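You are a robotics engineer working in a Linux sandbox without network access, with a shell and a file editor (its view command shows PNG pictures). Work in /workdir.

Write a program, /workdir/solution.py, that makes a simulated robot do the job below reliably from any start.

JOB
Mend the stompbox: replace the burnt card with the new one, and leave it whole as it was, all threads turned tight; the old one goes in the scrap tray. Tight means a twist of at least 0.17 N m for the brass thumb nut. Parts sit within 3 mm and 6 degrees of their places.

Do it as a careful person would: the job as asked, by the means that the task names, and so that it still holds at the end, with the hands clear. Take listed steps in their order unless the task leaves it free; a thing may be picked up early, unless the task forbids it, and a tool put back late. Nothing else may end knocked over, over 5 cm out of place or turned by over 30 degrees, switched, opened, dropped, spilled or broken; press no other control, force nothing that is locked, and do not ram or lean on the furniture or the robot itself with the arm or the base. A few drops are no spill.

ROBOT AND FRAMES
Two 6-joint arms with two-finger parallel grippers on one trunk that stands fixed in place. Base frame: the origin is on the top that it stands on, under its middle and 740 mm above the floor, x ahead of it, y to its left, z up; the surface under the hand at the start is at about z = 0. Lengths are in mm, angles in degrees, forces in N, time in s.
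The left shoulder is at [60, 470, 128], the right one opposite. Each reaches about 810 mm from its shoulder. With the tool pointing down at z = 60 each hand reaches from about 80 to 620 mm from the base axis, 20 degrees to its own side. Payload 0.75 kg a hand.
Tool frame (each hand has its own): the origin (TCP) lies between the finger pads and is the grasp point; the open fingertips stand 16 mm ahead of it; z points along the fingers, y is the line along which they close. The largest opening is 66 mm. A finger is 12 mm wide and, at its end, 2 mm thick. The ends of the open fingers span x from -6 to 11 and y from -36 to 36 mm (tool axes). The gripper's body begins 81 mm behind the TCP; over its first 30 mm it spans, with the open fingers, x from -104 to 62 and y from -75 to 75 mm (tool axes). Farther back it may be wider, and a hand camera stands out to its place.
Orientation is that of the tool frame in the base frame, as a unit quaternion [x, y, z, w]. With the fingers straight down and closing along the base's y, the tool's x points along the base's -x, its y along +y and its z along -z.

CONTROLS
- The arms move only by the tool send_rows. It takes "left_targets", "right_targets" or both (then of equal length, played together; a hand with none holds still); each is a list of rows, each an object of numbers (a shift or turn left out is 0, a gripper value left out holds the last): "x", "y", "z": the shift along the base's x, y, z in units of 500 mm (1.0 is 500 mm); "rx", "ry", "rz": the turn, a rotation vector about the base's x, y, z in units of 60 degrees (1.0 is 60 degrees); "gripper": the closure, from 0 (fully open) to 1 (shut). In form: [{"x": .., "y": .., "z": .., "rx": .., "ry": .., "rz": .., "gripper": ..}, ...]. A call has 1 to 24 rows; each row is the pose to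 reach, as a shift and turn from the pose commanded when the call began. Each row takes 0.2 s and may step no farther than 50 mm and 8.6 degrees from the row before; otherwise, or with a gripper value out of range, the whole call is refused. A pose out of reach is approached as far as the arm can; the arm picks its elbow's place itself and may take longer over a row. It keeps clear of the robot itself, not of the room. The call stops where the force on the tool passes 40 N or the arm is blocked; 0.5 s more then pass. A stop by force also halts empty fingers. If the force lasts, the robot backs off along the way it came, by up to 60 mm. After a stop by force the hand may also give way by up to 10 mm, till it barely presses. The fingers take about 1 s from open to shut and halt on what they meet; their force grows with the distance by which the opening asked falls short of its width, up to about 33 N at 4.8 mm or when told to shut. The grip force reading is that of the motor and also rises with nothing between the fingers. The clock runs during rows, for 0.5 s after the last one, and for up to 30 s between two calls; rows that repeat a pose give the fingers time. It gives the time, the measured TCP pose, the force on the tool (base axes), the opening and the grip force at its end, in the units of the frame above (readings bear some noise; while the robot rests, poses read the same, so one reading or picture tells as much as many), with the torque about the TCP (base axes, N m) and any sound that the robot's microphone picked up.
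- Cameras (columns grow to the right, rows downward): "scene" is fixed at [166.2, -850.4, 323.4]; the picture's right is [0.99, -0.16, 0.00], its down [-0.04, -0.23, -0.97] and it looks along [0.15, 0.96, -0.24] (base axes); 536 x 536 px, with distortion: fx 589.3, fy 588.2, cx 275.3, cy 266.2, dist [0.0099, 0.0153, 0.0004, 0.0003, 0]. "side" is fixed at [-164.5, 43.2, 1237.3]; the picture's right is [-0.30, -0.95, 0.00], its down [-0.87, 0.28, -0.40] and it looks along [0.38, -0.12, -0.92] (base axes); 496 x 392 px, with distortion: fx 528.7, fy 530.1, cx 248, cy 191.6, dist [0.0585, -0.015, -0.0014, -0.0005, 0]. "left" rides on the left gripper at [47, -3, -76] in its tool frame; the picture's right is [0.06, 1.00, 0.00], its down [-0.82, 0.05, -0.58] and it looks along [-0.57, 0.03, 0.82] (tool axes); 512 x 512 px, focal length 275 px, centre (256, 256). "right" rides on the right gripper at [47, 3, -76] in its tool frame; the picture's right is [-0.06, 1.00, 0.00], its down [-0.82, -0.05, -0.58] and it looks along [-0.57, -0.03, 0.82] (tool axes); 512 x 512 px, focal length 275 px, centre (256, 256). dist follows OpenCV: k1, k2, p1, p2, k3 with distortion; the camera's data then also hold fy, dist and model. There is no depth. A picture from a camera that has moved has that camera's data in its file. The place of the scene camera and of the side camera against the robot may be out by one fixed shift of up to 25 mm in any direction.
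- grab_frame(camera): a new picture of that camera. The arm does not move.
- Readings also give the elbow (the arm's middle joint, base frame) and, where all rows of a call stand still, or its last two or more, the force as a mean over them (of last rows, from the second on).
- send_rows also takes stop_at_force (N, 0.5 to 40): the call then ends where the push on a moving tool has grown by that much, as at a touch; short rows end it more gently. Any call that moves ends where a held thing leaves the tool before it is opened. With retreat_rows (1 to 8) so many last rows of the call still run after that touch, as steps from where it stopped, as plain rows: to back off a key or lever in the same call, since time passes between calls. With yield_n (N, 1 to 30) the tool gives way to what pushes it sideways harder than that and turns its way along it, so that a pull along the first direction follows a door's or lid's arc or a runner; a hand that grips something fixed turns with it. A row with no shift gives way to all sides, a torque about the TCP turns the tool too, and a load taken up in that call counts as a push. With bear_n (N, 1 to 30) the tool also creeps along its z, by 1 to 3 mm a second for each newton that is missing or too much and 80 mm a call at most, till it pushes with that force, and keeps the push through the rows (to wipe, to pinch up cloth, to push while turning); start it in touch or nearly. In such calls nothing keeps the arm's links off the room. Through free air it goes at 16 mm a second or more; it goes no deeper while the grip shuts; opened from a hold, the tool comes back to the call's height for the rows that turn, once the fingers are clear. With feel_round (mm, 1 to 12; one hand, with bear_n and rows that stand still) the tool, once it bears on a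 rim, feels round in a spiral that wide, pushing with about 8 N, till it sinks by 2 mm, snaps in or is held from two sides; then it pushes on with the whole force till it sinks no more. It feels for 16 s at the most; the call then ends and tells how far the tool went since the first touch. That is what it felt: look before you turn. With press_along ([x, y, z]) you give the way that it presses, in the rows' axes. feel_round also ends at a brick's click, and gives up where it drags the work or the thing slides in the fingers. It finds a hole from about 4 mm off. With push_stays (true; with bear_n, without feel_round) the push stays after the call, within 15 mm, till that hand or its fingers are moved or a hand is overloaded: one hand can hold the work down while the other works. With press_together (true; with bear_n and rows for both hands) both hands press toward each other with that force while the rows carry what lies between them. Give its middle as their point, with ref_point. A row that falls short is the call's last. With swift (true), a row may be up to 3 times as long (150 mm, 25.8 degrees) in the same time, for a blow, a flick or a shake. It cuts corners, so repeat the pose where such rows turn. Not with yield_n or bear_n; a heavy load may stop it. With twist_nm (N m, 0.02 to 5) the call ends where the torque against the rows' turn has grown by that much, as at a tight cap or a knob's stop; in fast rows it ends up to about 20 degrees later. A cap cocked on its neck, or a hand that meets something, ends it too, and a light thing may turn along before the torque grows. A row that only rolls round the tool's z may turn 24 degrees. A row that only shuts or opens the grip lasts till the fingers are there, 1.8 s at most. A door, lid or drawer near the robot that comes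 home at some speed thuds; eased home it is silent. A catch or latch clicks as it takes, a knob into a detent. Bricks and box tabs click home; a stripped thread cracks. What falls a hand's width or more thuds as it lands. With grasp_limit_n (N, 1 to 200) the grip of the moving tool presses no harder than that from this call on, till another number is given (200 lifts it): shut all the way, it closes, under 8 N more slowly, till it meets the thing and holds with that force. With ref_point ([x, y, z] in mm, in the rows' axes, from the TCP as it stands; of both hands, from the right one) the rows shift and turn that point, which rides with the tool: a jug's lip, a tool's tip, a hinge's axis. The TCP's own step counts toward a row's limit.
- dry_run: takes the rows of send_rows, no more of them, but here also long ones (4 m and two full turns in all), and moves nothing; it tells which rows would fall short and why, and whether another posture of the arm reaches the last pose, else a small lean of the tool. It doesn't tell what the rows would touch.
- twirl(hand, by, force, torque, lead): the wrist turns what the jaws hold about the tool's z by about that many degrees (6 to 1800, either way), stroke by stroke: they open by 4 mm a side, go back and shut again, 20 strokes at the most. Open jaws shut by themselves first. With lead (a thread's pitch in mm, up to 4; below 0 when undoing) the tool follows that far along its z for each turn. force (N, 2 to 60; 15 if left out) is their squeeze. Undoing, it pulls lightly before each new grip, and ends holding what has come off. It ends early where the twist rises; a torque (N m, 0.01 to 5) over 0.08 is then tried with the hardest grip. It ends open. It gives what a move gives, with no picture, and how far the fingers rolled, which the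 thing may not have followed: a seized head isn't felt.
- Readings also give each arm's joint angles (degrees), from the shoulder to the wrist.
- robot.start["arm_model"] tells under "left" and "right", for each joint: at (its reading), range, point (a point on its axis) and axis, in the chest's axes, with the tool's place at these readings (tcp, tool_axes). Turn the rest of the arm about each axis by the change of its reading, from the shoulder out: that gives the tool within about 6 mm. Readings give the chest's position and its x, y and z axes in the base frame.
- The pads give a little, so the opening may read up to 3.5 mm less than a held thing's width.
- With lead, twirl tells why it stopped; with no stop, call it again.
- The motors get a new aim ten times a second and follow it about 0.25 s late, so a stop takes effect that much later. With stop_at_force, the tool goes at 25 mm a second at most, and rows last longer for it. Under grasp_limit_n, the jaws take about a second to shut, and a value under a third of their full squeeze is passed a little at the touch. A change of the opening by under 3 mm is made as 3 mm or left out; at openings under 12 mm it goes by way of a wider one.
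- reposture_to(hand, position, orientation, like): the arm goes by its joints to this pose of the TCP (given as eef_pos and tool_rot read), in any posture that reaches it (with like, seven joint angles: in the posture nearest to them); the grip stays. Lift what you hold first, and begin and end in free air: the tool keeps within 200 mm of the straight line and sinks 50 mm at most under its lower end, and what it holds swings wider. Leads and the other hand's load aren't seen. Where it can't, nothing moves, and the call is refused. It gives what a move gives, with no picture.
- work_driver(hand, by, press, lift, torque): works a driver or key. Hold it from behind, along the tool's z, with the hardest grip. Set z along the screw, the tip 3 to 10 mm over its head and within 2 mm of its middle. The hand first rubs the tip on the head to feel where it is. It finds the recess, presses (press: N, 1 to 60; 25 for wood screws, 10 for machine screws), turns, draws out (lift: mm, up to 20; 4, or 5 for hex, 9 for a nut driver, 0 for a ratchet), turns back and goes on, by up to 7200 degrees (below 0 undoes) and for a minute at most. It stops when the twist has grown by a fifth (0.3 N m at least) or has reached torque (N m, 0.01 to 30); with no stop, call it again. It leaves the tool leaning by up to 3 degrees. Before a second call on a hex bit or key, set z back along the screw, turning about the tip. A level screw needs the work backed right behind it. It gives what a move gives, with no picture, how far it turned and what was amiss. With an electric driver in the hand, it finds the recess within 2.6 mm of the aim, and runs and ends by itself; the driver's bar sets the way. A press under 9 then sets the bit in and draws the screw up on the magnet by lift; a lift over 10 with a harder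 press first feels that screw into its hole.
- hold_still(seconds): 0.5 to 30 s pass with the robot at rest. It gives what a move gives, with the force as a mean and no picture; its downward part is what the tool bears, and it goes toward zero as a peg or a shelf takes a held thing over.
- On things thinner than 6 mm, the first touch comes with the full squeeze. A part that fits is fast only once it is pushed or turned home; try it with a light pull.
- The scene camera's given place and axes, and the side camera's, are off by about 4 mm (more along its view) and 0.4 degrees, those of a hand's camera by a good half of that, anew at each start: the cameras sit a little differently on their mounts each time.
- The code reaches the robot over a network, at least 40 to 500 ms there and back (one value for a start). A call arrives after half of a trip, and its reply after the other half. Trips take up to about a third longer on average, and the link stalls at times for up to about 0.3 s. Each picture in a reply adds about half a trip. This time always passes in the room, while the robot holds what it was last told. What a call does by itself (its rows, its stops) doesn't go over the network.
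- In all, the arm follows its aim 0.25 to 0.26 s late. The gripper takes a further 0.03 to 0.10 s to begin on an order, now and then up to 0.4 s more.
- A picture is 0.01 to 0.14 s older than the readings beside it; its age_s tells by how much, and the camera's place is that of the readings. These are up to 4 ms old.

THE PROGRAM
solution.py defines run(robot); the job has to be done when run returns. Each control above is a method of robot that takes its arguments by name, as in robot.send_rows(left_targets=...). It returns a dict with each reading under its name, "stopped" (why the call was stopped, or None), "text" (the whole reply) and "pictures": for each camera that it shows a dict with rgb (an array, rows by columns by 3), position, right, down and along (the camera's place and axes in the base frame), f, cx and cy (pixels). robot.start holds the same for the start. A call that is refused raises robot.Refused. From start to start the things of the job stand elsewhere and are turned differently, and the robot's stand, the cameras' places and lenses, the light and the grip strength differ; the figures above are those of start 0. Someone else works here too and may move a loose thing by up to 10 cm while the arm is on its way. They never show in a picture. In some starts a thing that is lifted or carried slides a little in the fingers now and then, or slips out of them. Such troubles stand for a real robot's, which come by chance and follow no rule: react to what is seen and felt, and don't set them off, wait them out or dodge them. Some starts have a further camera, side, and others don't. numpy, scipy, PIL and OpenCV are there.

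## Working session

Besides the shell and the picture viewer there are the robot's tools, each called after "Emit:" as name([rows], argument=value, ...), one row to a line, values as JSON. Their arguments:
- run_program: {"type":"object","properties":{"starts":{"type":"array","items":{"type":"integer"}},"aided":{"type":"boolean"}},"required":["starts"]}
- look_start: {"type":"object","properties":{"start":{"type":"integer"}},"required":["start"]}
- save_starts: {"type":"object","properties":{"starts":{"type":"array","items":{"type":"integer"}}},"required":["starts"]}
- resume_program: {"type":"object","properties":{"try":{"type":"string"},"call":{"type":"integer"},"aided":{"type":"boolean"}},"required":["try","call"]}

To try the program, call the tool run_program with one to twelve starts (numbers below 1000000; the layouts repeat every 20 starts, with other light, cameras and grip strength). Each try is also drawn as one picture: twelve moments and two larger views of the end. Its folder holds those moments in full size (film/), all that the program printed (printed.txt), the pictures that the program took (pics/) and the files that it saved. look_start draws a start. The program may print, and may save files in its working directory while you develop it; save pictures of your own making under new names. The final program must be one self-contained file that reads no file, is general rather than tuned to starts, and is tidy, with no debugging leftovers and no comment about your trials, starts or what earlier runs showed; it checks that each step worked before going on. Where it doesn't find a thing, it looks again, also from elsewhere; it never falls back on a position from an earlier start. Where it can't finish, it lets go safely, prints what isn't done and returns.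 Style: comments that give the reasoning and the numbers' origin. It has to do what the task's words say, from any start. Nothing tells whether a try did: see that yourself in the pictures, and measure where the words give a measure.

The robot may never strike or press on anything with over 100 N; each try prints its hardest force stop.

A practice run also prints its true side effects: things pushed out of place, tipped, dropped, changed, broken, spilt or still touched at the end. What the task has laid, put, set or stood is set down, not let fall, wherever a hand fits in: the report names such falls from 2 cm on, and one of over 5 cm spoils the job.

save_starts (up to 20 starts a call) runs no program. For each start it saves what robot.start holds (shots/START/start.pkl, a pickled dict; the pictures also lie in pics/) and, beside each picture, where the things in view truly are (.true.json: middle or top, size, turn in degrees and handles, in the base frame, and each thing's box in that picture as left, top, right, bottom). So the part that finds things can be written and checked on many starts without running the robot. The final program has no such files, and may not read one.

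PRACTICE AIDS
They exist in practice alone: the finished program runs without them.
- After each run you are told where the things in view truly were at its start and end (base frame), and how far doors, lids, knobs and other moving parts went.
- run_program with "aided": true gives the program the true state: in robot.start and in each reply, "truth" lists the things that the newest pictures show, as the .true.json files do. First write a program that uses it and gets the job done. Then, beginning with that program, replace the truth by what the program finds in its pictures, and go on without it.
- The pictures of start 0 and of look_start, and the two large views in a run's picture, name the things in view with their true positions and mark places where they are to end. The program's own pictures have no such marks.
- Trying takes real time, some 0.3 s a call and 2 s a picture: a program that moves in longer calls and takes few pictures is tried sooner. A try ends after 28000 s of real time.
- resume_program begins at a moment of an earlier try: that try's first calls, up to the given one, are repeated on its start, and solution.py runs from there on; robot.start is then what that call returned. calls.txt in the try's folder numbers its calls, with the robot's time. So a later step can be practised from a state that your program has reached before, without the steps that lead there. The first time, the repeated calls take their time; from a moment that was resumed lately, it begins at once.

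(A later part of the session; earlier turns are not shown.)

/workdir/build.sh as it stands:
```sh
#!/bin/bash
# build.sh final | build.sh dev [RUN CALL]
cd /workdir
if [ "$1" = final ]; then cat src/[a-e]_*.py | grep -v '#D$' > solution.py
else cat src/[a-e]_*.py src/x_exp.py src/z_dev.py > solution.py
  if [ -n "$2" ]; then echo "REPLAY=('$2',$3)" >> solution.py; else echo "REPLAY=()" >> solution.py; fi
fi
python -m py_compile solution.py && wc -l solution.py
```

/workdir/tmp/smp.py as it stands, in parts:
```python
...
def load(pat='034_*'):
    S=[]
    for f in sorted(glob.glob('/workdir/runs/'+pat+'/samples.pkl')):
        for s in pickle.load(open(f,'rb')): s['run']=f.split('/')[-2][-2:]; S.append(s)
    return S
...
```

Emit:
run_program(starts=[182,78,74,63,80,82,83,85], aided=true)

```text
start 182: the program ran to its end; ended at 541 s after 286 calls; force stops 0; side effects: none; picture: runs/067_start182/film.png
truly, at the start (base frame, mm): stompbox middle [190.0, -7.0, 29.0], turned -94.0 degrees; stompbox cover middle [223.0, -9.0, 28.0], turned -94.0 degrees; new card middle [308.0, 237.0, 22.0], turned -54.0 degrees; brass thumb nut middle [227.0, 47.0, 55.0], turned -94.0 degrees; brass thumb nut middle [219.0, -65.0, 55.0], turned -94.0 degrees; scrap tray top [313.0, -199.0, 4.0], turned -74.0 degrees; scrap tray middle [313.0, -199.0, 13.0], turned -74.0 degrees; spares board middle [298.0, 230.0, 8.0], turned -54.0 degrees; stompbox leaflet middle [591.0, -22.0, 133.0], turned -87.0 degrees; blue synth plug middle [270.0, -456.0, 7.0], turned -90.0 degrees; blue synth lead middle [386.0, -468.0, 2.0]; blue synth plug middle [270.0, -481.0, 7.0], turned -90.0 degrees; green synth plug middle [270.0, -502.0, 7.0], turned -90.0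 degrees; green synth lead middle [386.0, -514.0, 2.0]; green synth plug middle [270.0, -527.0, 7.0], turned -90.0 degrees; red synth plug middle [270.0, 455.0, 7.0], turned -90.0 degrees
truly, at the end (base frame, mm): stompbox middle [190.0, -7.0, 29.0], turned -94.0 degrees; stompbox cover middle [343.0, 38.0, 19.0], turned 95.0 degrees; new card middle [308.0, 237.0, 22.0], turned -54.0 degrees; brass thumb nut middle [213.0, 131.0, 9.0], turned 151.0 degrees; brass thumb nut middle [182.0, -145.0, 9.0], turned 137.0 degrees; burnt card middle [223.0, -9.0, 22.0], turned -94.0 degrees; scrap tray top [313.0, -199.0, 4.0], turned -74.0 degrees; spares board middle [298.0, 230.0, 8.0], turned -54.0 degrees; blue synth plug middle [270.0, -456.0, 7.0], turned -90.0 degrees; red synth plug middle [270.0, 455.0, 7.0], turned -90.0 degrees; blue synth plug middle [270.0, -481.0, 7.0], turned -90.0 degrees; red synth plug middle [270.0, 480.0, 7.0], turned -90.0 degrees; scrap tray middle [313.0, -199.0, 13.0], turned -74.0 degrees; green synth plug middle [270.0, -502.0, 7.0], turned -90.0 degrees; yellow synth plug middle [270.0, 502.0, 7.0], turned -90.0 degrees; green synth plug middle [270.0, -527.0, 7.0], turned -90.0 degrees
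Setback: FLIPPED.
Not done: take off the cover; put the burnt card in the tray; plug in the new card; put the cover back; tighten the first nut; tighten the second nut; see that the burnt card is still in the tray.

start 78: the program ran to its end; ended at 748 s after 371 calls; force stops 0; side effects: none; picture: runs/067_start78/film.png
truly, at the start (base frame, mm): stompbox middle [223.0, -3.0, 29.0], turned -142.0 degrees; stompbox cover middle [243.0, -29.0, 28.0], turned -142.0 degrees; new card middle [306.0, 227.0, 22.0], turned -80.0 degrees; brass thumb nut middle [287.0, 5.0, 55.0], turned -142.0 degrees; brass thumb nut middle [199.0, -63.0, 55.0], turned -142.0 degrees; scrap tray top [313.0, -223.0, 4.0], turned -66.0 degrees; spares board middle [294.0, 225.0, 8.0], turned -80.0 degrees; scrap tray middle [313.0, -223.0, 13.0], turned -66.0 degrees; stompbox leaflet middle [566.0, 28.0, 133.0], turned -89.0 degrees; red synth plug middle [270.0, 455.0, 7.0], turned -90.0 degrees; red synth lead middle [386.0, 468.0, 2.0]; red synth plug middle [270.0, 480.0, 7.0], turned -90.0 degrees; blue synth lead middle [386.0, -468.0, 2.0]; yellow synth plug middle [270.0, 502.0, 7.0], turned -90.0 degrees; yellow synth lead middle [386.0, 514.0, 2.0]; yellow synth plug middle [270.0, 526.0, 7.0], turned -90.0 degrees
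truly, at the end (base frame, mm): stompbox middle [223.0, -3.0, 29.0], turned -142.0 degrees; stompbox cover middle [165.0, -294.0, 19.0], turned 76.0 degrees; new card middle [306.0, 227.0, 22.0], turned -80.0 degrees; brass thumb nut middle [344.0, 59.0, 9.0], turned 95.0 degrees; brass thumb nut middle [143.0, -124.0, 9.0], turned 84.0 degrees; burnt card middle [243.0, -29.0, 22.0], turned -142.0 degrees; scrap tray top [313.0, -223.0, 4.0], turned -66.0 degrees; spares board middle [294.0, 225.0, 8.0], turned -80.0 degrees; red synth plug middle [270.0, 455.0, 7.0], turned -90.0 degrees; blue synth plug middle [270.0, -456.0, 7.0], turned -90.0 degrees; scrap tray middle [313.0, -223.0, 13.0], turned -66.0 degrees; red synth plug middle [270.0, 480.0, 7.0], turned -90.0 degrees; blue synth plug middle [270.0, -481.0, 7.0], turned -90.0 degrees; yellow synth plug middle [270.0, 502.0, 7.0], turned -90.0 degrees; green synth plug middle [270.0, -502.0, 7.0], turned -90.0 degrees; yellow synth plug middle [270.0, 526.0, 7.0], turned -90.0 degrees
Setback: FLIPPED.
Setback: the cover doesn't stand where it was set down.
Setback: the cover doesn't stand where it was set down.
Not done: take off the cover; put the burnt card in the tray; plug in the new card; put the cover back; tighten the first nut; tighten the second nut; see that the burnt card is still in the tray.

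start 74: the program ran to its end; ended at 713 s after 362 calls; force stops 0; side effects: none; picture: runs/067_start74/film.png
truly, at the start (base frame, mm): stompbox middle [229.0, 8.0, 29.0], turned -158.0 degrees; stompbox cover middle [241.0, -23.0, 28.0], turned -158.0 degrees; new card middle [303.0, 211.0, 22.0], turned -83.0 degrees; brass thumb nut middle [293.0, -2.0, 55.0], turned -158.0 degrees; brass thumb nut middle [189.0, -44.0, 55.0], turned -158.0 degrees; scrap tray top [306.0, -233.0, 4.0], turned -102.0 degrees; scrap tray middle [306.0, -233.0, 13.0], turned -102.0 degrees; spares board middle [291.0, 209.0, 8.0], turned -83.0 degrees; stompbox leaflet middle [575.0, -10.0, 133.0], turned -95.0 degrees; blue synth plug middle [270.0, -456.0, 7.0], turned -90.0 degrees; blue synth lead middle [386.0, -468.0, 2.0]; blue synth plug middle [270.0, -481.0, 7.0], turned -90.0 degrees; green synth plug middle [270.0, -502.0, 7.0], turned -90.0 degrees; green synth lead middle [386.0, -514.0, 2.0]; red synth plug middle [270.0, 455.0, 7.0], turned -90.0 degrees; green synth plug middle [270.0, -527.0, 7.0], turned -90.0 degrees
truly, at the end (base frame, mm): stompbox middle [229.0, 9.0, 29.0], turned -158.0 degrees; stompbox cover middle [118.0, 163.0, 19.0], turned 64.0 degrees; new card middle [303.0, 211.0, 22.0], turned -83.0 degrees; brass thumb nut middle [370.0, 19.0, 9.0], turned -20.0 degrees; brass thumb nut middle [154.0, 109.0, 9.0], turned 81.0 degrees; burnt card middle [241.0, -21.0, 22.0], turned -158.0 degrees; scrap tray top [306.0, -233.0, 4.0], turned -102.0 degrees; blue synth plug middle [270.0, -456.0, 7.0], turned -90.0 degrees; scrap tray middle [306.0, -233.0, 13.0], turned -102.0 degrees; spares board middle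 [291.0, 209.0, 8.0], turned -83.0 degrees; red synth plug middle [270.0, 455.0, 7.0], turned -90.0 degrees; blue synth plug middle [270.0, -481.0, 7.0], turned -90.0 degrees; red synth plug middle [270.0, 480.0, 7.0], turned -90.0 degrees; green synth plug middle [270.0, -502.0, 7.0], turned -90.0 degrees; yellow synth plug middle [270.0, 502.0, 7.0], turned -90.0 degrees; green synth plug middle [270.0, -527.0, 7.0], turned -90.0 degrees
Setback: the cover slipped out of the fingers.
Setback: FLIPPED.
Not done: take off the cover; put the burnt card in the tray; plug in the new card; put the cover back; tighten the first nut; tighten the second nut; see that the burnt card is still in the tray.

start 63: the program ran to its end; ended at 377 s after 173 calls; force stops 0; side effects: none; picture: runs/067_start63/film.png
truly, at the start (base frame, mm): stompbox middle [282.0, 59.0, 29.0], turned -70.0 degrees; stompbox cover middle [313.0, 71.0, 28.0], turned -70.0 degrees; new card middle [246.0, 276.0, 22.0], turned -76.0 degrees; brass thumb nut middle [294.0, 123.0, 55.0], turned -70.0 degrees; brass thumb nut middle [332.0, 18.0, 55.0], turned -70.0 degrees; scrap tray top [261.0, -188.0, 4.0], turned -68.0 degrees; scrap tray middle [261.0, -188.0, 13.0], turned -68.0 degrees; stompbox leaflet middle [533.0, 42.0, 133.0], turned -93.0 degrees; spares board middle [235.0, 273.0, 8.0], turned -76.0 degrees; red synth lead middle [336.0, 518.0, 2.0]; blue synth lead middle [336.0, -418.0, 2.0]; blue synth plug middle [220.0, -406.0, 7.0], turned -90.0 degrees; yellow synth lead middle [336.0, 564.0, 2.0]; yellow synth plug middle [220.0, 552.0, 7.0], turned -90.0 degrees; blue synth plug middle [220.0, -431.0, 7.0], turned -90.0 degrees; yellow synth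 plug middle [220.0, 577.0, 7.0], turned -90.0 degrees
truly, at the end (base frame, mm): stompbox middle [282.0, 59.0, 29.0], turned -70.0 degrees; stompbox cover middle [100.0, 172.0, 19.0], turned -69.0 degrees; new card middle [246.0, 276.0, 22.0], turned -76.0 degrees; brass thumb nut middle [371.0, 184.0, 9.0], turned 168.0 degrees; brass thumb nut middle [193.0, -48.0, 9.0], turned 166.0 degrees; burnt card middle [313.0, 71.0, 22.0], turned -70.0 degrees; scrap tray top [261.0, -188.0, 4.0], turned -68.0 degrees; spares board middle [235.0, 273.0, 8.0], turned -76.0 degrees; blue synth plug middle [220.0, -406.0, 7.0], turned -90.0 degrees; blue synth plug middle [220.0, -431.0, 7.0], turned -90.0 degrees; green synth plug middle [220.0, -452.0, 7.0], turned -90.0 degrees; scrap tray middle [261.0, -188.0, 13.0], turned -68.0 degrees; green synth plug middle [220.0, -477.0, 7.0], turned -90.0 degrees; blue synth lead middle [336.0, -418.0, 2.0]; white synth plug middle [220.0, -498.0, 7.0], turned -90.0 degrees; green synth lead middle [336.0, -464.0, 2.0]
Not done: take off the cover; put the burnt card in the tray; plug in the new card; put the cover back; tighten the first nut; tighten the second nut; see that the burnt card is still in the tray.

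start 80: the program ran to its end; ended at 715 s after 400 calls; force stops 0; side effects: none; picture: runs/067_start80/film.png
truly, at the start (base frame, mm): stompbox middle [238.0, -70.0, 29.0], turned -42.0 degrees; stompbox cover middle [260.0, -45.0, 28.0], turned -42.0 degrees; new card middle [344.0, 157.0, 22.0], turned -94.0 degrees; brass thumb nut middle [219.0, -8.0, 55.0], turned -42.0 degrees; brass thumb nut middle [302.0, -83.0, 55.0], turned -42.0 degrees; scrap tray top [361.0, -273.0, 4.0], turned -73.0 degrees; spares board middle [332.0, 158.0, 8.0], turned -94.0 degrees; scrap tray middle [361.0, -273.0, 13.0], turned -73.0 degrees; stompbox leaflet middle [633.0, -27.0, 133.0], turned -85.0 degrees; red synth plug middle [320.0, 405.0, 7.0], turned -90.0 degrees; blue synth plug middle [320.0, -506.0, 7.0], turned -90.0 degrees; red synth plug middle [320.0, 430.0, 7.0], turned -90.0 degrees; red synth lead middle [436.0, 418.0, 2.0]; blue synth plug middle [320.0, -531.0, 7.0], turned -90.0 degrees; yellow synth plug middle [320.0, 452.0, 7.0], turned -90.0 degrees; blue synth lead middle [436.0, -518.0, 2.0]
truly, at the end (base frame, mm): stompbox middle [239.0, -69.0, 29.0], turned -42.0 degrees; stompbox cover middle [144.0, -258.0, 19.0], turned 157.0 degrees; new card middle [344.0, 157.0, 22.0], turned -94.0 degrees; brass thumb nut middle [177.0, 68.0, 9.0], turned -177.0 degrees; brass thumb nut middle [350.0, -3.0, 9.0], turned -167.0 degrees; burnt card middle [261.0, -45.0, 22.0], turned -42.0 degrees; scrap tray top [361.0, -273.0, 4.0], turned -73.0 degrees; red synth plug middle [320.0, 405.0, 7.0], turned -90.0 degrees; red synth plug middle [320.0, 430.0, 7.0], turned -90.0 degrees; scrap tray middle [361.0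, -273.0, 13.0], turned -73.0 degrees; yellow synth plug middle [320.0, 452.0, 7.0], turned -90.0 degrees; yellow synth plug middle [320.0, 476.0, 7.0], turned -90.0 degrees; purple synth plug middle [320.0, 498.0, 7.0], turned -90.0 degrees; blue synth plug middle [320.0, -506.0, 7.0], turned -90.0 degrees; spares board middle [332.0, 158.0, 8.0], turned -94.0 degrees; purple synth plug middle [320.0, 522.0, 7.0], turned -90.0 degrees
Setback: the thumb nut slipped out of the fingers.
Setback: FLIPPED.
Setback: the cover slipped out of the fingers.
Not done: take off the cover; put the burnt card in the tray; plug in the new card; put the cover back; tighten the first nut; tighten the second nut; see that the burnt card is still in the tray.

start 82: the program ran to its end; ended at 635 s after 334 calls; force stops 0; side effects: none; picture: runs/067_start82/film.png
truly, at the start (base frame, mm): stompbox middle [190.0, -7.0, 29.0], turned -94.0 degrees; stompbox cover middle [223.0, -9.0, 28.0], turned -94.0 degrees; new card middle [308.0, 237.0, 22.0], turned -54.0 degrees; brass thumb nut middle [227.0, 47.0, 55.0], turned -94.0 degrees; brass thumb nut middle [219.0, -65.0, 55.0], turned -94.0 degrees; scrap tray top [313.0, -199.0, 4.0], turned -74.0 degrees; scrap tray middle [313.0, -199.0, 13.0], turned -74.0 degrees; spares board middle [298.0, 230.0, 8.0], turned -54.0 degrees; stompbox leaflet middle [591.0, -22.0, 133.0], turned -87.0 degrees; red synth plug middle [270.0, 455.0, 7.0], turned -90.0 degrees; blue synth lead middle [386.0, -468.0, 2.0]; red synth lead middle [386.0, 468.0, 2.0]; red synth plug middle [270.0, 480.0, 7.0], turned -90.0 degrees; yellow synth plug middle [270.0, 502.0, 7.0], turned -90.0 degrees; green synth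 lead middle [386.0, -514.0, 2.0]; green synth plug middle [270.0, -527.0, 7.0], turned -90.0 degrees
truly, at the end (base frame, mm): stompbox middle [190.0, -6.0, 29.0], turned -94.0 degrees; stompbox cover middle [334.0, -9.0, 19.0], turned -77.0 degrees; new card middle [308.0, 237.0, 22.0], turned -54.0 degrees; brass thumb nut middle [223.0, 121.0, 9.0], turned 145.0 degrees; brass thumb nut middle [183.0, -143.0, 9.0], turned 137.0 degrees; burnt card middle [223.0, -9.0, 22.0], turned -94.0 degrees; scrap tray top [313.0, -199.0, 4.0], turned -74.0 degrees; spares board middle [298.0, 230.0, 8.0], turned -54.0 degrees; red synth plug middle [270.0, 455.0, 7.0], turned -90.0 degrees; blue synth plug middle [270.0, -456.0, 7.0], turned -90.0 degrees; red synth plug middle [270.0, 480.0, 7.0], turned -90.0 degrees; blue synth plug middle [270.0, -481.0, 7.0], turned -90.0 degrees; scrap tray middle [313.0, -199.0, 13.0], turned -74.0 degrees; yellow synth plug middle [270.0, 502.0, 7.0], turned -90.0 degrees; green synth plug middle [270.0, -502.0, 7.0], turned -90.0 degrees; yellow synth plug middle [270.0, 526.0, 7.0], turned -90.0 degrees
Setback: FLIPPED.
Setback: the cover doesn't stand where it was set down.
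Not done: take off the cover; put the burnt card in the tray; plug in the new card; put the cover back; tighten the first nut; tighten the second nut; see that the burnt card is still in the tray.

start 83: the program ran to its end; ended at 379 s after 187 calls; force stops 0; side effects: none; picture: runs/067_start83/film.png
truly, at the start (base frame, mm): stompbox middle [282.0, 59.0, 29.0], turned -70.0 degrees; stompbox cover middle [313.0, 71.0, 28.0], turned -70.0 degrees; new card middle [246.0, 276.0, 22.0], turned -76.0 degrees; brass thumb nut middle [294.0, 123.0, 55.0], turned -70.0 degrees; brass thumb nut middle [332.0, 18.0, 55.0], turned -70.0 degrees; scrap tray top [261.0, -188.0, 4.0], turned -68.0 degrees; spares board middle [235.0, 273.0, 8.0], turned -76.0 degrees; scrap tray middle [261.0, -188.0, 13.0], turned -68.0 degrees; stompbox leaflet middle [533.0, 42.0, 133.0], turned -93.0 degrees; red synth lead middle [336.0, 518.0, 2.0]; red synth plug middle [220.0, 506.0, 7.0], turned -90.0 degrees; red synth plug middle [220.0, 530.0, 7.0], turned -90.0 degrees; yellow synth lead middle [336.0, 564.0, 2.0]; yellow synth plug middle [220.0, 552.0, 7.0], turned -90.0 degrees; blue synth lead middle [336.0, -418.0, 2.0]; blue synth plug middle [220.0, -406.0, 7.0], turned -90.0 degrees
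truly, at the end (base frame, mm): stompbox middle [282.0, 59.0, 29.0], turned -70.0 degrees; stompbox cover middle [100.0, 173.0, 19.0], turned -69.0 degrees; new card middle [246.0, 276.0, 22.0], turned -76.0 degrees; brass thumb nut middle [361.0, 192.0, 9.0], turned -163.0 degrees; brass thumb nut middle [192.0, -49.0, 9.0], turned 167.0 degrees; burnt card middle [313.0, 70.0, 22.0], turned -70.0 degrees; scrap tray top [261.0, -188.0, 4.0], turned -68.0 degrees; spares board middle [235.0, 273.0, 8.0], turned -76.0 degrees; blue synth plug middle [220.0, -406.0, 7.0], turned -90.0 degrees; blue synth plug middle [220.0, -431.0, 7.0], turned -90.0 degrees; green synth plug middle [220.0, -452.0, 7.0], turned -90.0 degrees; green synth plug middle [220.0, -477.0, 7.0], turned -90.0 degrees; scrap tray middle [261.0, -188.0, 13.0], turned -68.0 degrees; blue synth lead middle [336.0, -418.0, 2.0]; white synth plug middle [220.0, -498.0, 7.0], turned -90.0 degrees; red synth plug middle [220.0, 506.0, 7.0], turned -90.0 degrees
Not done: take off the cover; put the burnt card in the tray; plug in the new card; put the cover back; tighten the first nut; tighten the second nut; see that the burnt card is still in the tray.

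start 85: the program ran to its end; ended at 644 s after 356 calls; force stops 0; side effects: none; picture: runs/067_start85/film.png
truly, at the start (base frame, mm): stompbox middle [205.0, 20.0, 29.0], turned -148.0 degrees; stompbox cover middle [223.0, -8.0, 28.0], turned -148.0 degrees; new card middle [355.0, 235.0, 22.0], turned -96.0 degrees; brass thumb nut middle [270.0, 22.0, 55.0], turned -148.0 degrees; brass thumb nut middle [176.0, -38.0, 55.0], turned -148.0 degrees; scrap tray top [345.0, -234.0, 4.0], turned -94.0 degrees; scrap tray middle [345.0, -234.0, 13.0], turned -94.0 degrees; spares board middle [343.0, 236.0, 8.0], turned -96.0 degrees; blue synth plug middle [320.0, -456.0, 7.0], turned -90.0 degrees; stompbox leaflet middle [618.0, 18.0, 133.0], turned -79.0 degrees; blue synth plug middle [320.0, -481.0, 7.0], turned -90.0 degrees; red synth plug middle [320.0, 455.0, 7.0], turned -90.0 degrees; blue synth lead middle [436.0, -468.0, 2.0]; green synth plug middle [320.0, -502.0, 7.0], turned -90.0 degrees; red synth plug middle [320.0, 480.0, 7.0], turned -90.0 degrees; green synth plug middle [320.0, -527.0, 7.0], turned -90.0 degrees
truly, at the end (base frame, mm): stompbox middle [205.0, 21.0, 29.0], turned -148.0 degrees; stompbox cover middle [181.0, -142.0, 19.0], turned -164.0 degrees; new card middle [355.0, 235.0, 22.0], turned -96.0 degrees; brass thumb nut middle [344.0, 59.0, 9.0], turned 87.0 degrees; brass thumb nut middle [346.0, -20.0, 9.0], turned 118.0 degrees; burnt card middle [223.0, -7.0, 22.0], turned -148.0 degrees; scrap tray top [345.0, -234.0, 4.0], turned -94.0 degrees; spares board middle [343.0, 236.0, 8.0], turned -96.0 degrees; red synth plug middle [320.0, 455.0, 7.0], turned -90.0 degrees; blue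 synth plug middle [320.0, -456.0, 7.0], turned -90.0 degrees; scrap tray middle [345.0, -234.0, 13.0], turned -94.0 degrees; red synth plug middle [320.0, 480.0, 7.0], turned -90.0 degrees; blue synth plug middle [320.0, -481.0, 7.0], turned -90.0 degrees; yellow synth plug middle [320.0, 502.0, 7.0], turned -90.0 degrees; green synth plug middle [320.0, -502.0, 7.0], turned -90.0 degrees; yellow synth plug middle [320.0, 526.0, 7.0], turned -90.0 degrees
Setback: FLIPPED.
Not done: take off the cover; put the burnt card in the tray; plug in the new card; put the cover back; tighten the first nut; tighten the second nut; see that the burnt card is still in the tray.
```

```bash
cd /workdir && python - <<'E'
import pickle,glob
for d in sorted(glob.glob('runs/067_*')):
    C=pickle.load(open(d+'/calls.pkl','rb'))
    last=[t for n,a,r in C for t in r.get('truth',[]) if t['name']=='stompbox cover']
    tl=[t['tilt'] for t in last]
    seq=[tl[0]]
    for t in tl:
        if abs(t-seq[-1])>30: seq.append(t)
    print(d,last[-1]['centre'],last[-1]['tilt'],seq)
E
grep -h "HEARD" runs/067_*/log.txt | sed 's/^[0-9]* //' | sort | uniq -c
```

```text
runs/067_start182 [343.0, 38.0, 19.0] 0 [0, 33, 88, 56, 0]
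runs/067_start63 [100.0, 172.0, 19.0] 0 [0]
runs/067_start74 [118.0, 163.0, 19.0] 0 [0, 34, 106, 179, 145, 113, 49, 11]
runs/067_start78 [165.0, -294.0, 19.0] 0 [0, 37, 75, 106, 180, 148, 104, 39, 90, 42, 0]
runs/067_start80 [144.0, -258.0, 19.0] 0 [0, 39, 107, 180, 146, 114, 42, 113, 41, 0]
runs/067_start82 [334.0, -9.0, 19.0] 0 [0, 37, 72, 166, 98, 58, 22]
runs/067_start83 [100.0, 173.0, 19.0] 0 [0]
runs/067_start85 [181.0, -142.0, 19.0] 0 [0, 36, 108, 180, 142, 101, 53, 22]
```

```bash
cd /workdir && cp src/x_exp.py bak/x_exp_flip.py && cp -r src bak/src_18 && cat > src/x_exp.py <<'E'

def experiment(job):
    for h in job.hands: h.robot.grab_frame(camera=h.side)
SEED=0
def DROP(part,S):
    S.setdefault('cnt',{}); k=S['cnt'][part]=S['cnt'].get(part,0)+1
    return S['rng'].uniform(1,7) if k<=2 and S['done']<3 and S['rng'].random()<0.4 else None
E
./build.sh dev
```

```text
2037 solution.py
```

Emit:
run_program(starts=[240,271,272,273,274,275,276,277,278,279], aided=true)

```text
start 240: the program ran to its end; ended at 1397 s after 764 calls; force stops 0; side effects: none; picture: runs/068_start240/film.png
truly, at the start (base frame, mm): stompbox middle [238.0, -70.0, 29.0], turned -42.0 degrees; stompbox cover middle [260.0, -45.0, 28.0], turned -42.0 degrees; new card middle [344.0, 157.0, 22.0], turned -94.0 degrees; brass thumb nut middle [219.0, -8.0, 55.0], turned -42.0 degrees; brass thumb nut middle [302.0, -83.0, 55.0], turned -42.0 degrees; scrap tray top [361.0, -273.0, 4.0], turned -73.0 degrees; scrap tray middle [361.0, -273.0, 13.0], turned -73.0 degrees; spares board middle [332.0, 158.0, 8.0], turned -94.0 degrees; stompbox leaflet middle [633.0, -27.0, 133.0], turned -85.0 degrees; blue synth plug middle [320.0, -506.0, 7.0],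 turned -90.0 degrees; blue synth lead middle [436.0, -518.0, 2.0]; blue synth plug middle [320.0, -531.0, 7.0], turned -90.0 degrees; green synth plug middle [320.0, -552.0, 7.0], turned -90.0 degrees; red synth plug middle [320.0, 405.0, 7.0], turned -90.0 degrees; green synth lead middle [436.0, -564.0, 2.0]; green synth plug middle [320.0, -577.0, 7.0], turned -90.0 degrees
truly, at the end (base frame, mm): stompbox middle [235.0, -69.0, 29.0], turned -41.0 degrees; stompbox cover middle [258.0, -44.0, 28.0], turned -41.0 degrees; new card middle [257.0, -44.0, 22.0], turned -41.0 degrees; brass thumb nut middle [215.0, -7.0, 55.0], turned 157.0 degrees; brass thumb nut middle [299.0, -81.0, 55.0], turned 156.0 degrees; burnt card middle [361.0, -276.0, 17.0], turned 107.0 degrees; scrap tray top [361.0, -273.0, 4.0], turned -73.0 degrees; red synth plug middle [320.0, 405.0, 7.0], turned -90.0 degrees; red synth plug middle [320.0, 430.0, 7.0], turned -90.0 degrees; scrap tray middle [361.0, -273.0, 13.0], turned -73.0 degrees; yellow synth plug middle [320.0, 452.0, 7.0], turned -90.0 degrees; yellow synth plug middle [320.0, 476.0, 7.0], turned -90.0 degrees; purple synth plug middle [320.0, 498.0, 7.0], turned -90.0 degrees; blue synth plug middle [320.0, -506.0, 7.0], turned -90.0 degrees; spares board middle [332.0, 158.0, 8.0], turned -94.0 degrees; purple synth plug middle [320.0, 522.0, 7.0], turned -90.0 degrees
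Setback: the burnt card slipped out of the fingers.
Setback: the burnt card slipped out of the fingers.
Setback: the cover slipped out of the fingers.
The stompbox is mended.

start 271: the program ran to its end; ended at 1430 s after 733 calls; force stops 0; side effects: none; picture: runs/068_start271/film.png
truly, at the start (base frame, mm): stompbox middle [340.0, -27.0, 29.0], turned -66.0 degrees; stompbox cover middle [370.0, -14.0, 28.0], turned -66.0 degrees; new card middle [305.0, 166.0, 22.0], turned -115.0 degrees; brass thumb nut middle [347.0, 37.0, 55.0], turned -66.0 degrees; brass thumb nut middle [393.0, -65.0, 55.0], turned -66.0 degrees; scrap tray top [312.0, -237.0, 4.0], turned -96.0 degrees; spares board middle [294.0, 171.0, 8.0], turned -115.0 degrees; scrap tray middle [312.0, -237.0, 13.0], turned -96.0 degrees; stompbox leaflet middle [590.0, -42.0, 133.0], turned -84.0 degrees; red synth lead middle [386.0, 418.0, 2.0]; yellow synth lead middle [386.0, 464.0, 2.0]
truly, at the end (base frame, mm): stompbox middle [332.0, -37.0, 29.0], turned -64.0 degrees; stompbox cover middle [362.0, -21.0, 28.0], turned -64.0 degrees; new card middle [361.0, -22.0, 22.0], turned -64.0 degrees; brass thumb nut middle [336.0, 28.0, 55.0], turned 63.0 degrees; brass thumb nut middle [386.0, -72.0, 55.0], turned 143.0 degrees; burnt card middle [311.0, -237.0, 17.0], turned -95.0 degrees; scrap tray top [312.0, -237.0, 4.0], turned -96.0 degrees; red synth plug middle [270.0, 405.0, 7.0], turned -90.0 degrees; red synth plug middle [270.0, 430.0, 7.0], turned -90.0 degrees; yellow synth plug middle [270.0, 452.0, 7.0], turned -90.0 degrees; scrap tray middle [312.0, -237.0, 13.0], turned -96.0 degrees; yellow synth plug middle [270.0, 476.0, 7.0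], turned -90.0 degrees; purple synth plug middle [270.0, 498.0, 7.0], turned -90.0 degrees; spares board middle [293.0, 171.0, 8.0], turned -115.0 degrees; blue synth plug middle [270.0, -506.0, 7.0], turned -90.0 degrees; purple synth plug middle [270.0, 522.0, 7.0], turned -90.0 degrees
Setback: the thumb nut slipped out of the fingers.
Setback: the thumb nut slipped out of the fingers.
Setback: the thumb nut doesn't stand where it was set down.
Setback: the burnt card slipped out of the fingers.
The stompbox is mended.

start 272: the program ran to its end; ended at 1558 s after 854 calls; force stops 0; side effects: none; picture: runs/068_start272/film.png
truly, at the start (base frame, mm): stompbox middle [391.0, -18.0, 29.0], turned -97.0 degrees; stompbox cover middle [423.0, -22.0, 28.0], turned -97.0 degrees; new card middle [362.0, 165.0, 22.0], turned -96.0 degrees; brass thumb nut middle [430.0, 34.0, 55.0], turned -97.0 degrees; brass thumb nut middle [417.0, -77.0, 55.0], turned -97.0 degrees; scrap tray top [361.0, -231.0, 4.0], turned -107.0 degrees; spares board middle [350.0, 166.0, 8.0], turned -96.0 degrees; scrap tray middle [361.0, -231.0, 13.0], turned -107.0 degrees; stompbox leaflet middle [614.0, -67.0, 133.0], turned -93.0 degrees; red synth lead middle [436.0, 418.0, 2.0]; blue synth plug middle [320.0, -506.0, 7.0], turned -90.0 degrees; yellow synth lead middle [436.0, 464.0, 2.0]; blue synth plug middle [320.0, -531.0, 7.0], turned -90.0 degrees; blue synth lead middle [436.0, -518.0, 2.0]
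truly, at the end (base frame, mm): stompbox middle [387.0, -15.0, 29.0], turned -98.0 degrees; stompbox cover middle [420.0, -20.0, 28.0], turned -97.0 degrees; new card middle [419.0, -19.0, 22.0], turned -99.0 degrees; brass thumb nut middle [427.0, 36.0, 55.0], turned -87.0 degrees; brass thumb nut middle [412.0, -75.0, 55.0], turned 113.0 degrees; burnt card middle [359.0, -233.0, 17.0], turned -110.0 degrees; scrap tray top [362.0, -231.0, 4.0], turned -107.0 degrees; red synth plug middle [320.0, 405.0, 7.0], turned -90.0 degrees; red synth plug middle [320.0, 430.0, 7.0], turned -90.0 degrees; yellow synth plug middle [320.0, 452.0, 7.0], turned -90.0 degrees; scrap tray middle [362.0, -231.0, 13.0], turned -107.0 degrees; blue synth plug middle [320.0, -506.0, 7.0], turned -90.0 degrees; purple synth plug middle [320.0, 522.0, 7.0], turned -90.0 degrees; spares board middle [350.0, 166.0, 8.0], turned -96.0 degrees; blue synth plug middle [320.0, -531.0, 7.0], turned -90.0 degrees; red synth lead middle [436.0, 418.0, 2.0]
Setback: the cover slipped out of the fingers.
Setback: the cover slipped out of the fingers.
Setback: the cover slipped out of the fingers.
Setback: the burnt card slipped out of the fingers.
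The stompbox is mended.

start 273: the program ran to its end; ended at 1261 s after 705 calls; force stops 0; side effects: none; picture: runs/068_start273/film.png
truly, at the start (base frame, mm): stompbox middle [359.0, 25.0, 29.0], turned -61.0 degrees; stompbox cover middle [388.0, 41.0, 28.0], turned -61.0 degrees; new card middle [306.0, 229.0, 22.0], turned -81.0 degrees; brass thumb nut middle [361.0, 90.0, 55.0], turned -61.0 degrees; brass thumb nut middle [415.0, -9.0, 55.0], turned -61.0 degrees; scrap tray top [313.0, -226.0, 4.0], turned -81.0 degrees; spares board middle [294.0, 227.0, 8.0], turned -81.0 degrees; scrap tray middle [313.0, -226.0, 13.0], turned -81.0 degrees; stompbox leaflet middle [590.0, -29.0, 133.0], turned -96.0 degrees; red synth plug middle [270.0, 455.0, 7.0], turned -90.0 degrees; red synth lead middle [386.0, 468.0, 2.0]; red synth plug middle [270.0, 480.0, 7.0], turned -90.0 degrees; yellow synth plug middle [270.0, 502.0, 7.0], turned -90.0 degrees; yellow synth lead middle [386.0, 514.0, 2.0]; blue synth plug middle [270.0, -456.0, 7.0], turned -90.0 degrees; yellow synth plug middle [270.0, 526.0, 7.0], turned -90.0 degrees
truly, at the end (base frame, mm): stompbox middle [348.0, 18.0, 29.0], turned -63.0 degrees; stompbox cover middle [377.0, 33.0, 28.0], turned -64.0 degrees; new card middle [377.0, 33.0, 22.0], turned -63.0 degrees; brass thumb nut middle [351.0, 83.0, 55.0], turned 133.0 degrees; brass thumb nut middle [402.0, -17.0, 55.0], turned 149.0 degrees; burnt card middle [311.0, -232.0, 17.0], turned -81.0 degrees; scrap tray top [313.0, -226.0, 4.0], turned -81.0 degrees; red synth plug middle [270.0, 455.0, 7.0], turned -90.0 degrees; spares board middle [294.0, 227.0, 8.0], turned -81.0 degrees; blue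 synth plug middle [270.0, -456.0, 7.0], turned -90.0 degrees; scrap tray middle [313.0, -226.0, 13.0], turned -81.0 degrees; red synth plug middle [270.0, 480.0, 7.0], turned -90.0 degrees; blue synth plug middle [270.0, -481.0, 7.0], turned -90.0 degrees; yellow synth plug middle [270.0, 502.0, 7.0], turned -90.0 degrees; green synth plug middle [270.0, -502.0, 7.0], turned -90.0 degrees; yellow synth plug middle [270.0, 526.0, 7.0], turned -90.0 degrees
Setback: the cover slipped out of the fingers.
Setback: the thumb nut was lost from sight.
The stompbox is mended.

start 274: the program ran to its end; ended at 1353 s after 689 calls; force stops 0; side effects: none; picture: runs/068_start274/film.png
truly, at the start (base frame, mm): stompbox middle [229.0, 8.0, 29.0], turned -158.0 degrees; stompbox cover middle [241.0, -23.0, 28.0], turned -158.0 degrees; new card middle [303.0, 211.0, 22.0], turned -83.0 degrees; brass thumb nut middle [293.0, -2.0, 55.0], turned -158.0 degrees; brass thumb nut middle [189.0, -44.0, 55.0], turned -158.0 degrees; scrap tray top [306.0, -233.0, 4.0], turned -102.0 degrees; spares board middle [291.0, 209.0, 8.0], turned -83.0 degrees; scrap tray middle [306.0, -233.0, 13.0], turned -102.0 degrees; stompbox leaflet middle [575.0, -10.0, 133.0], turned -95.0 degrees; blue synth plug middle [270.0, -456.0, 7.0], turned -90.0 degrees; red synth plug middle [270.0, 455.0, 7.0], turned -90.0 degrees; blue synth lead middle [386.0, -468.0, 2.0]; blue synth plug middle [270.0, -481.0, 7.0], turned -90.0 degrees; red synth lead middle [386.0, 468.0, 2.0]; red synth plug middle [270.0, 480.0, 7.0], turned -90.0 degrees; green synth plug middle [270.0, -502.0, 7.0], turned -90.0 degrees
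truly, at the end (base frame, mm): stompbox middle [226.0, 15.0, 29.0], turned -159.0 degrees; stompbox cover middle [239.0, -14.0, 28.0], turned -159.0 degrees; new card middle [238.0, -15.0, 22.0], turned -158.0 degrees; brass thumb nut middle [290.0, 5.0, 55.0], turned -63.0 degrees; brass thumb nut middle [186.0, -36.0, 55.0], turned 60.0 degrees; burnt card middle [309.0, -231.0, 17.0], turned -98.0 degrees; scrap tray top [306.0, -233.0, 4.0], turned -102.0 degrees; scrap tray middle [306.0, -233.0, 13.0], turned -102.0 degrees; blue synth plug middle [270.0, -456.0, 7.0], turned -90.0 degrees; spares board middle [291.0, 209.0, 8.0], turned -83.0 degrees; red synth plug middle [270.0, 455.0, 7.0], turned -90.0 degrees; blue synth plug middle [270.0, -481.0, 7.0], turned -90.0 degrees; red synth plug middle [270.0, 480.0, 7.0], turned -90.0 degrees; green synth plug middle [270.0, -502.0, 7.0], turned -90.0 degrees; yellow synth plug middle [270.0, 502.0, 7.0], turned -90.0 degrees; green synth plug middle [270.0, -527.0, 7.0], turned -90.0 degrees
Setback: the cover slipped out of the fingers.
Setback: the right hand met something on its way.
Setback: the thumb nut slipped out of the fingers.
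The stompbox is mended.

start 275: the program ran to its end; ended at 1416 s after 756 calls; force stops 0; side effects: none; picture: runs/068_start275/film.png
truly, at the start (base frame, mm): stompbox middle [312.0, 25.0, 29.0], turned -122.0 degrees; stompbox cover middle [340.0, 8.0, 28.0], turned -122.0 degrees; new card middle [296.0, 227.0, 22.0], turned -98.0 degrees; brass thumb nut middle [370.0, 56.0, 55.0], turned -122.0 degrees; brass thumb nut middle [311.0, -40.0, 55.0], turned -122.0 degrees; scrap tray top [295.0, -219.0, 4.0], turned -97.0 degrees; scrap tray middle [295.0, -219.0, 13.0], turned -97.0 degrees; spares board middle [284.0, 229.0, 8.0], turned -98.0 degrees; stompbox leaflet middle [563.0, 24.0, 133.0], turned -92.0 degrees; blue synth plug middle [270.0, -456.0, 7.0], turned -90.0 degrees; red synth plug middle [270.0, 455.0, 7.0], turned -90.0 degrees; blue synth lead middle [386.0, -468.0, 2.0]; blue synth plug middle [270.0, -481.0, 7.0], turned -90.0 degrees; red synth plug middle [270.0, 480.0, 7.0], turned -90.0 degrees; red synth lead middle [386.0, 468.0, 2.0]; green synth plug middle [270.0, -502.0, 7.0], turned -90.0 degrees
truly, at the end (base frame, mm): stompbox middle [311.0, 34.0, 29.0], turned -121.0 degrees; stompbox cover middle [339.0, 16.0, 28.0], turned -121.0 degrees; new card middle [339.0, 18.0, 22.0], turned -121.0 degrees; brass thumb nut middle [368.0, 66.0, 55.0], turned -167.0 degrees; brass thumb nut middle [311.0, -31.0, 55.0], turned 69.0 degrees; burnt card middle [296.0, -217.0, 17.0], turned -99.0 degrees; scrap tray top [295.0, -219.0, 4.0], turned -97.0 degrees; spares board middle [284.0, 229.0, 8.0], turned -98.0 degrees; blue synth plug middle [270.0, -456.0, 7.0], turned -90.0 degrees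; scrap tray middle [295.0, -219.0, 13.0], turned -97.0 degrees; red synth plug middle [270.0, 455.0, 7.0], turned -90.0 degrees; blue synth plug middle [270.0, -481.0, 7.0], turned -90.0 degrees; red synth plug middle [270.0, 480.0, 7.0], turned -90.0 degrees; green synth plug middle [270.0, -502.0, 7.0], turned -90.0 degrees; yellow synth plug middle [270.0, 502.0, 7.0], turned -90.0 degrees; green synth plug middle [270.0, -527.0, 7.0], turned -90.0 degrees
Setback: the thumb nut slipped out of the fingers.
Setback: the thumb nut slipped out of the fingers.
Setback: the thumb nut isn't where it was seen.
Setback: the cover slipped out of the fingers.
Setback: the cover isn't between the fingers.
Setback: the cover isn't between the fingers.
Setback: the cover isn't between the fingers.
The stompbox is mended.

start 276: the program ran to its end; ended at 1122 s after 600 calls; force stops 0; side effects: none; picture: runs/068_start276/film.png
truly, at the start (base frame, mm): stompbox middle [186.0, 14.0, 29.0], turned -52.0 degrees; stompbox cover middle [211.0, 35.0, 28.0], turned -52.0 degrees; new card middle [294.0, 211.0, 22.0], turned -88.0 degrees; brass thumb nut middle [177.0, 79.0, 55.0], turned -52.0 degrees; brass thumb nut middle [246.0, -9.0, 55.0], turned -52.0 degrees; scrap tray top [307.0, -187.0, 4.0], turned -70.0 degrees; scrap tray middle [307.0, -187.0, 13.0], turned -70.0 degrees; spares board middle [282.0, 210.0, 8.0], turned -88.0 degrees; stompbox leaflet middle [573.0, 17.0, 133.0], turned -78.0 degrees; blue synth plug middle [270.0, -456.0, 7.0], turned -90.0 degrees; red synth plug middle [270.0, 455.0, 7.0], turned -90.0 degrees; blue synth lead middle [386.0, -468.0, 2.0]; blue synth plug middle [270.0, -481.0, 7.0], turned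 -90.0 degrees; red synth plug middle [270.0, 480.0, 7.0], turned -90.0 degrees; red synth lead middle [386.0, 468.0, 2.0]; yellow synth plug middle [270.0, 502.0, 7.0], turned -90.0 degrees
truly, at the end (base frame, mm): stompbox middle [185.0, 16.0, 29.0], turned -51.0 degrees; stompbox cover middle [211.0, 36.0, 28.0], turned -52.0 degrees; new card middle [211.0, 37.0, 22.0], turned -51.0 degrees; brass thumb nut middle [176.0, 80.0, 55.0], turned 157.0 degrees; brass thumb nut middle [246.0, -7.0, 55.0], turned 151.0 degrees; burnt card middle [309.0, -186.0, 17.0], turned -71.0 degrees; scrap tray top [307.0, -187.0, 4.0], turned -70.0 degrees; red synth plug middle [270.0, 455.0, 7.0], turned -90.0 degrees; spares board middle [282.0, 210.0, 8.0], turned -88.0 degrees; blue synth plug middle [270.0, -456.0, 7.0], turned -90.0 degrees; red synth plug middle [270.0, 480.0, 7.0], turned -90.0 degrees; blue synth plug middle [270.0, -481.0, 7.0], turned -90.0 degrees; scrap tray middle [307.0, -187.0, 13.0], turned -70.0 degrees; yellow synth plug middle [270.0, 502.0, 7.0], turned -90.0 degrees; green synth plug middle [270.0, -502.0, 7.0], turned -90.0 degrees; yellow synth plug middle [270.0, 526.0, 7.0], turned -90.0 degrees
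Setback: the thumb nut slipped out of the fingers.
Setback: the thumb nut slipped out of the fingers.
The stompbox is mended.

start 277: the program ran to its end; ended at 1252 s after 692 calls; force stops 0; side effects: none; picture: runs/068_start277/film.png
truly, at the start (base frame, mm): stompbox middle [184.0, 3.0, 29.0], turned -38.0 degrees; stompbox cover middle [204.0, 29.0, 28.0], turned -38.0 degrees; new card middle [297.0, 223.0, 22.0], turned -97.0 degrees; brass thumb nut middle [160.0, 64.0, 55.0], turned -38.0 degrees; brass thumb nut middle [248.0, -6.0, 55.0], turned -38.0 degrees; scrap tray top [294.0, -209.0, 4.0], turned -93.0 degrees; spares board middle [286.0, 224.0, 8.0], turned -97.0 degrees; scrap tray middle [294.0, -209.0, 13.0], turned -93.0 degrees; stompbox leaflet middle [561.0, -31.0, 133.0], turned -105.0 degrees; red synth plug middle [270.0, 455.0, 7.0], turned -90.0 degrees; red synth lead middle [386.0, 468.0, 2.0]; red synth plug middle [270.0, 480.0, 7.0], turned -90.0 degrees; yellow synth plug middle [270.0, 502.0, 7.0], turned -90.0 degrees; blue synth plug middle [270.0, -456.0, 7.0], turned -90.0 degrees; yellow synth lead middle [386.0, 514.0, 2.0]; yellow synth plug middle [270.0, 526.0, 7.0], turned -90.0 degrees
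truly, at the end (base frame, mm): stompbox middle [180.0, -5.0, 29.0], turned -37.0 degrees; stompbox cover middle [200.0, 21.0, 28.0], turned -38.0 degrees; new card middle [200.0, 21.0, 22.0], turned -38.0 degrees; brass thumb nut middle [155.0, 55.0, 55.0], turned -151.0 degrees; brass thumb nut middle [245.0, -13.0, 55.0], turned 175.0 degrees; burnt card middle [297.0, -207.0, 17.0], turned -90.0 degrees; scrap tray top [294.0, -209.0, 4.0], turned -93.0 degrees; spares board middle [285.0, 224.0, 8.0], turned -97.0 degrees; red synth plug middle [270.0, 455.0, 7.0], turned -90.0 degrees; scrap tray middle [294.0, -209.0, 13.0], turned -93.0 degrees; blue synth plug middle [270.0, -456.0, 7.0], turned -90.0 degrees; red synth plug middle [270.0, 480.0, 7.0], turned -90.0 degrees; blue synth plug middle [270.0, -481.0, 7.0], turned -90.0 degrees; yellow synth plug middle [270.0, 502.0, 7.0], turned -90.0 degrees; green synth plug middle [270.0, -502.0, 7.0], turned -90.0 degrees; yellow synth plug middle [270.0, 526.0, 7.0], turned -90.0 degrees
Setback: the thumb nut slipped out of the fingers.
Setback: the thumb nut slipped out of the fingers.
Setback: the thumb nut doesn't stand where it was set down.
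Setback: the right hand met something on its way.
The stompbox is mended.

start 278: the program ran to its end; ended at 1021 s after 597 calls; force stops 0; side effects: none; picture: runs/068_start278/film.png
truly, at the start (base frame, mm): stompbox middle [223.0, -3.0, 29.0], turned -142.0 degrees; stompbox cover middle [243.0, -29.0, 28.0], turned -142.0 degrees; new card middle [306.0, 227.0, 22.0], turned -80.0 degrees; brass thumb nut middle [287.0, 5.0, 55.0], turned -142.0 degrees; brass thumb nut middle [199.0, -63.0, 55.0], turned -142.0 degrees; scrap tray top [313.0, -223.0, 4.0], turned -66.0 degrees; spares board middle [294.0, 225.0, 8.0], turned -80.0 degrees; scrap tray middle [313.0, -223.0, 13.0], turned -66.0 degrees; stompbox leaflet middle [566.0, 28.0, 133.0], turned -89.0 degrees; blue synth plug middle [270.0, -456.0, 7.0], turned -90.0 degrees; blue synth plug middle [270.0, -481.0, 7.0], turned -90.0 degrees; blue synth lead middle [386.0, -468.0, 2.0]; green synth plug middle [270.0, -502.0, 7.0], turned -90.0 degrees; red synth plug middle [270.0, 480.0, 7.0], turned -90.0 degrees; green synth plug middle [270.0, -527.0, 7.0], turned -90.0 degrees; green synth lead middle [386.0, -514.0, 2.0]
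truly, at the end (base frame, mm): stompbox middle [228.0, 7.0, 29.0], turned -143.0 degrees; stompbox cover middle [248.0, -20.0, 28.0], turned -143.0 degrees; new card middle [248.0, -19.0, 22.0], turned -143.0 degrees; brass thumb nut middle [293.0, 14.0, 55.0], turned 78.0 degrees; brass thumb nut middle [203.0, -53.0, 55.0], turned 50.0 degrees; burnt card middle [313.0, -221.0, 17.0], turned -67.0 degrees; scrap tray top [313.0, -223.0, 4.0], turned -66.0 degrees; spares board middle [294.0, 225.0, 8.0], turned -80.0 degrees; red synth plug middle [270.0, 455.0, 7.0], turned -90.0 degrees; scrap tray middle [313.0, -223.0, 13.0], turned -66.0 degrees; blue synth plug middle [270.0, -456.0, 7.0], turned -90.0 degrees; red synth plug middle [270.0, 480.0, 7.0], turned -90.0 degrees; blue synth plug middle [270.0, -481.0, 7.0], turned -90.0 degrees; yellow synth plug middle [270.0, 502.0, 7.0], turned -90.0 degrees; green synth plug middle [270.0, -502.0, 7.0], turned -90.0 degrees; yellow synth plug middle [270.0, 526.0, 7.0], turned -90.0 degrees
Setback: the cover slipped out of the fingers.
The stompbox is mended.

start 279: the program ran to its end; ended at 1145 s after 689 calls; force stops 0; side effects: none; picture: runs/068_start279/film.png
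truly, at the start (base frame, mm): stompbox middle [270.0, -26.0, 29.0], turned -105.0 degrees; stompbox cover middle [302.0, -35.0, 28.0], turned -105.0 degrees; new card middle [312.0, 208.0, 22.0], turned -118.0 degrees; brass thumb nut middle [316.0, 19.0, 55.0], turned -105.0 degrees; brass thumb nut middle [287.0, -89.0, 55.0], turned -105.0 degrees; scrap tray top [285.0, -206.0, 4.0], turned -92.0 degrees; scrap tray middle [285.0, -206.0, 13.0], turned -92.0 degrees; spares board middle [302.0, 214.0, 8.0], turned -118.0 degrees; stompbox leaflet middle [565.0, -8.0, 133.0], turned -89.0 degrees; blue synth plug middle [270.0, -456.0, 7.0], turned -90.0 degrees; blue synth lead middle [386.0, -468.0, 2.0]; blue synth plug middle [270.0, -481.0, 7.0], turned -90.0 degrees; green synth plug middle [270.0, -502.0, 7.0], turned -90.0 degrees; green synth lead middle [386.0, -514.0, 2.0]; red synth plug middle [270.0, 455.0, 7.0], turned -90.0 degrees; green synth plug middle [270.0, -527.0, 7.0], turned -90.0 degrees
truly, at the end (base frame, mm): stompbox middle [268.0, -24.0, 29.0], turned -104.0 degrees; stompbox cover middle [301.0, -30.0, 28.0], turned -103.0 degrees; new card middle [300.0, -31.0, 22.0], turned -103.0 degrees; brass thumb nut middle [314.0, 23.0, 55.0], turned 91.0 degrees; brass thumb nut middle [287.0, -86.0, 55.0], turned 83.0 degrees; burnt card middle [285.0, -202.0, 17.0], turned -92.0 degrees; scrap tray top [285.0, -206.0, 4.0], turned -92.0 degrees; blue synth plug middle [270.0, -456.0, 7.0], turned -90.0 degrees; red synth plug middle [270.0, 455.0, 7.0], turned -90.0 degrees; scrap tray middle [285.0, -206.0, 13.0], turned -92.0 degrees; spares board middle [301.0, 214.0, 8.0], turned -118.0 degrees; blue synth plug middle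 [270.0, -481.0, 7.0], turned -90.0 degrees; red synth plug middle [270.0, 480.0, 7.0], turned -90.0 degrees; green synth plug middle [270.0, -502.0, 7.0], turned -90.0 degrees; yellow synth plug middle [270.0, 502.0, 7.0], turned -90.0 degrees; green synth plug middle [270.0, -527.0, 7.0], turned -90.0 degrees
Setback: the cover slipped out of the fingers.
Setback: the thumb nut slipped out of the fingers.
The stompbox is mended.
```

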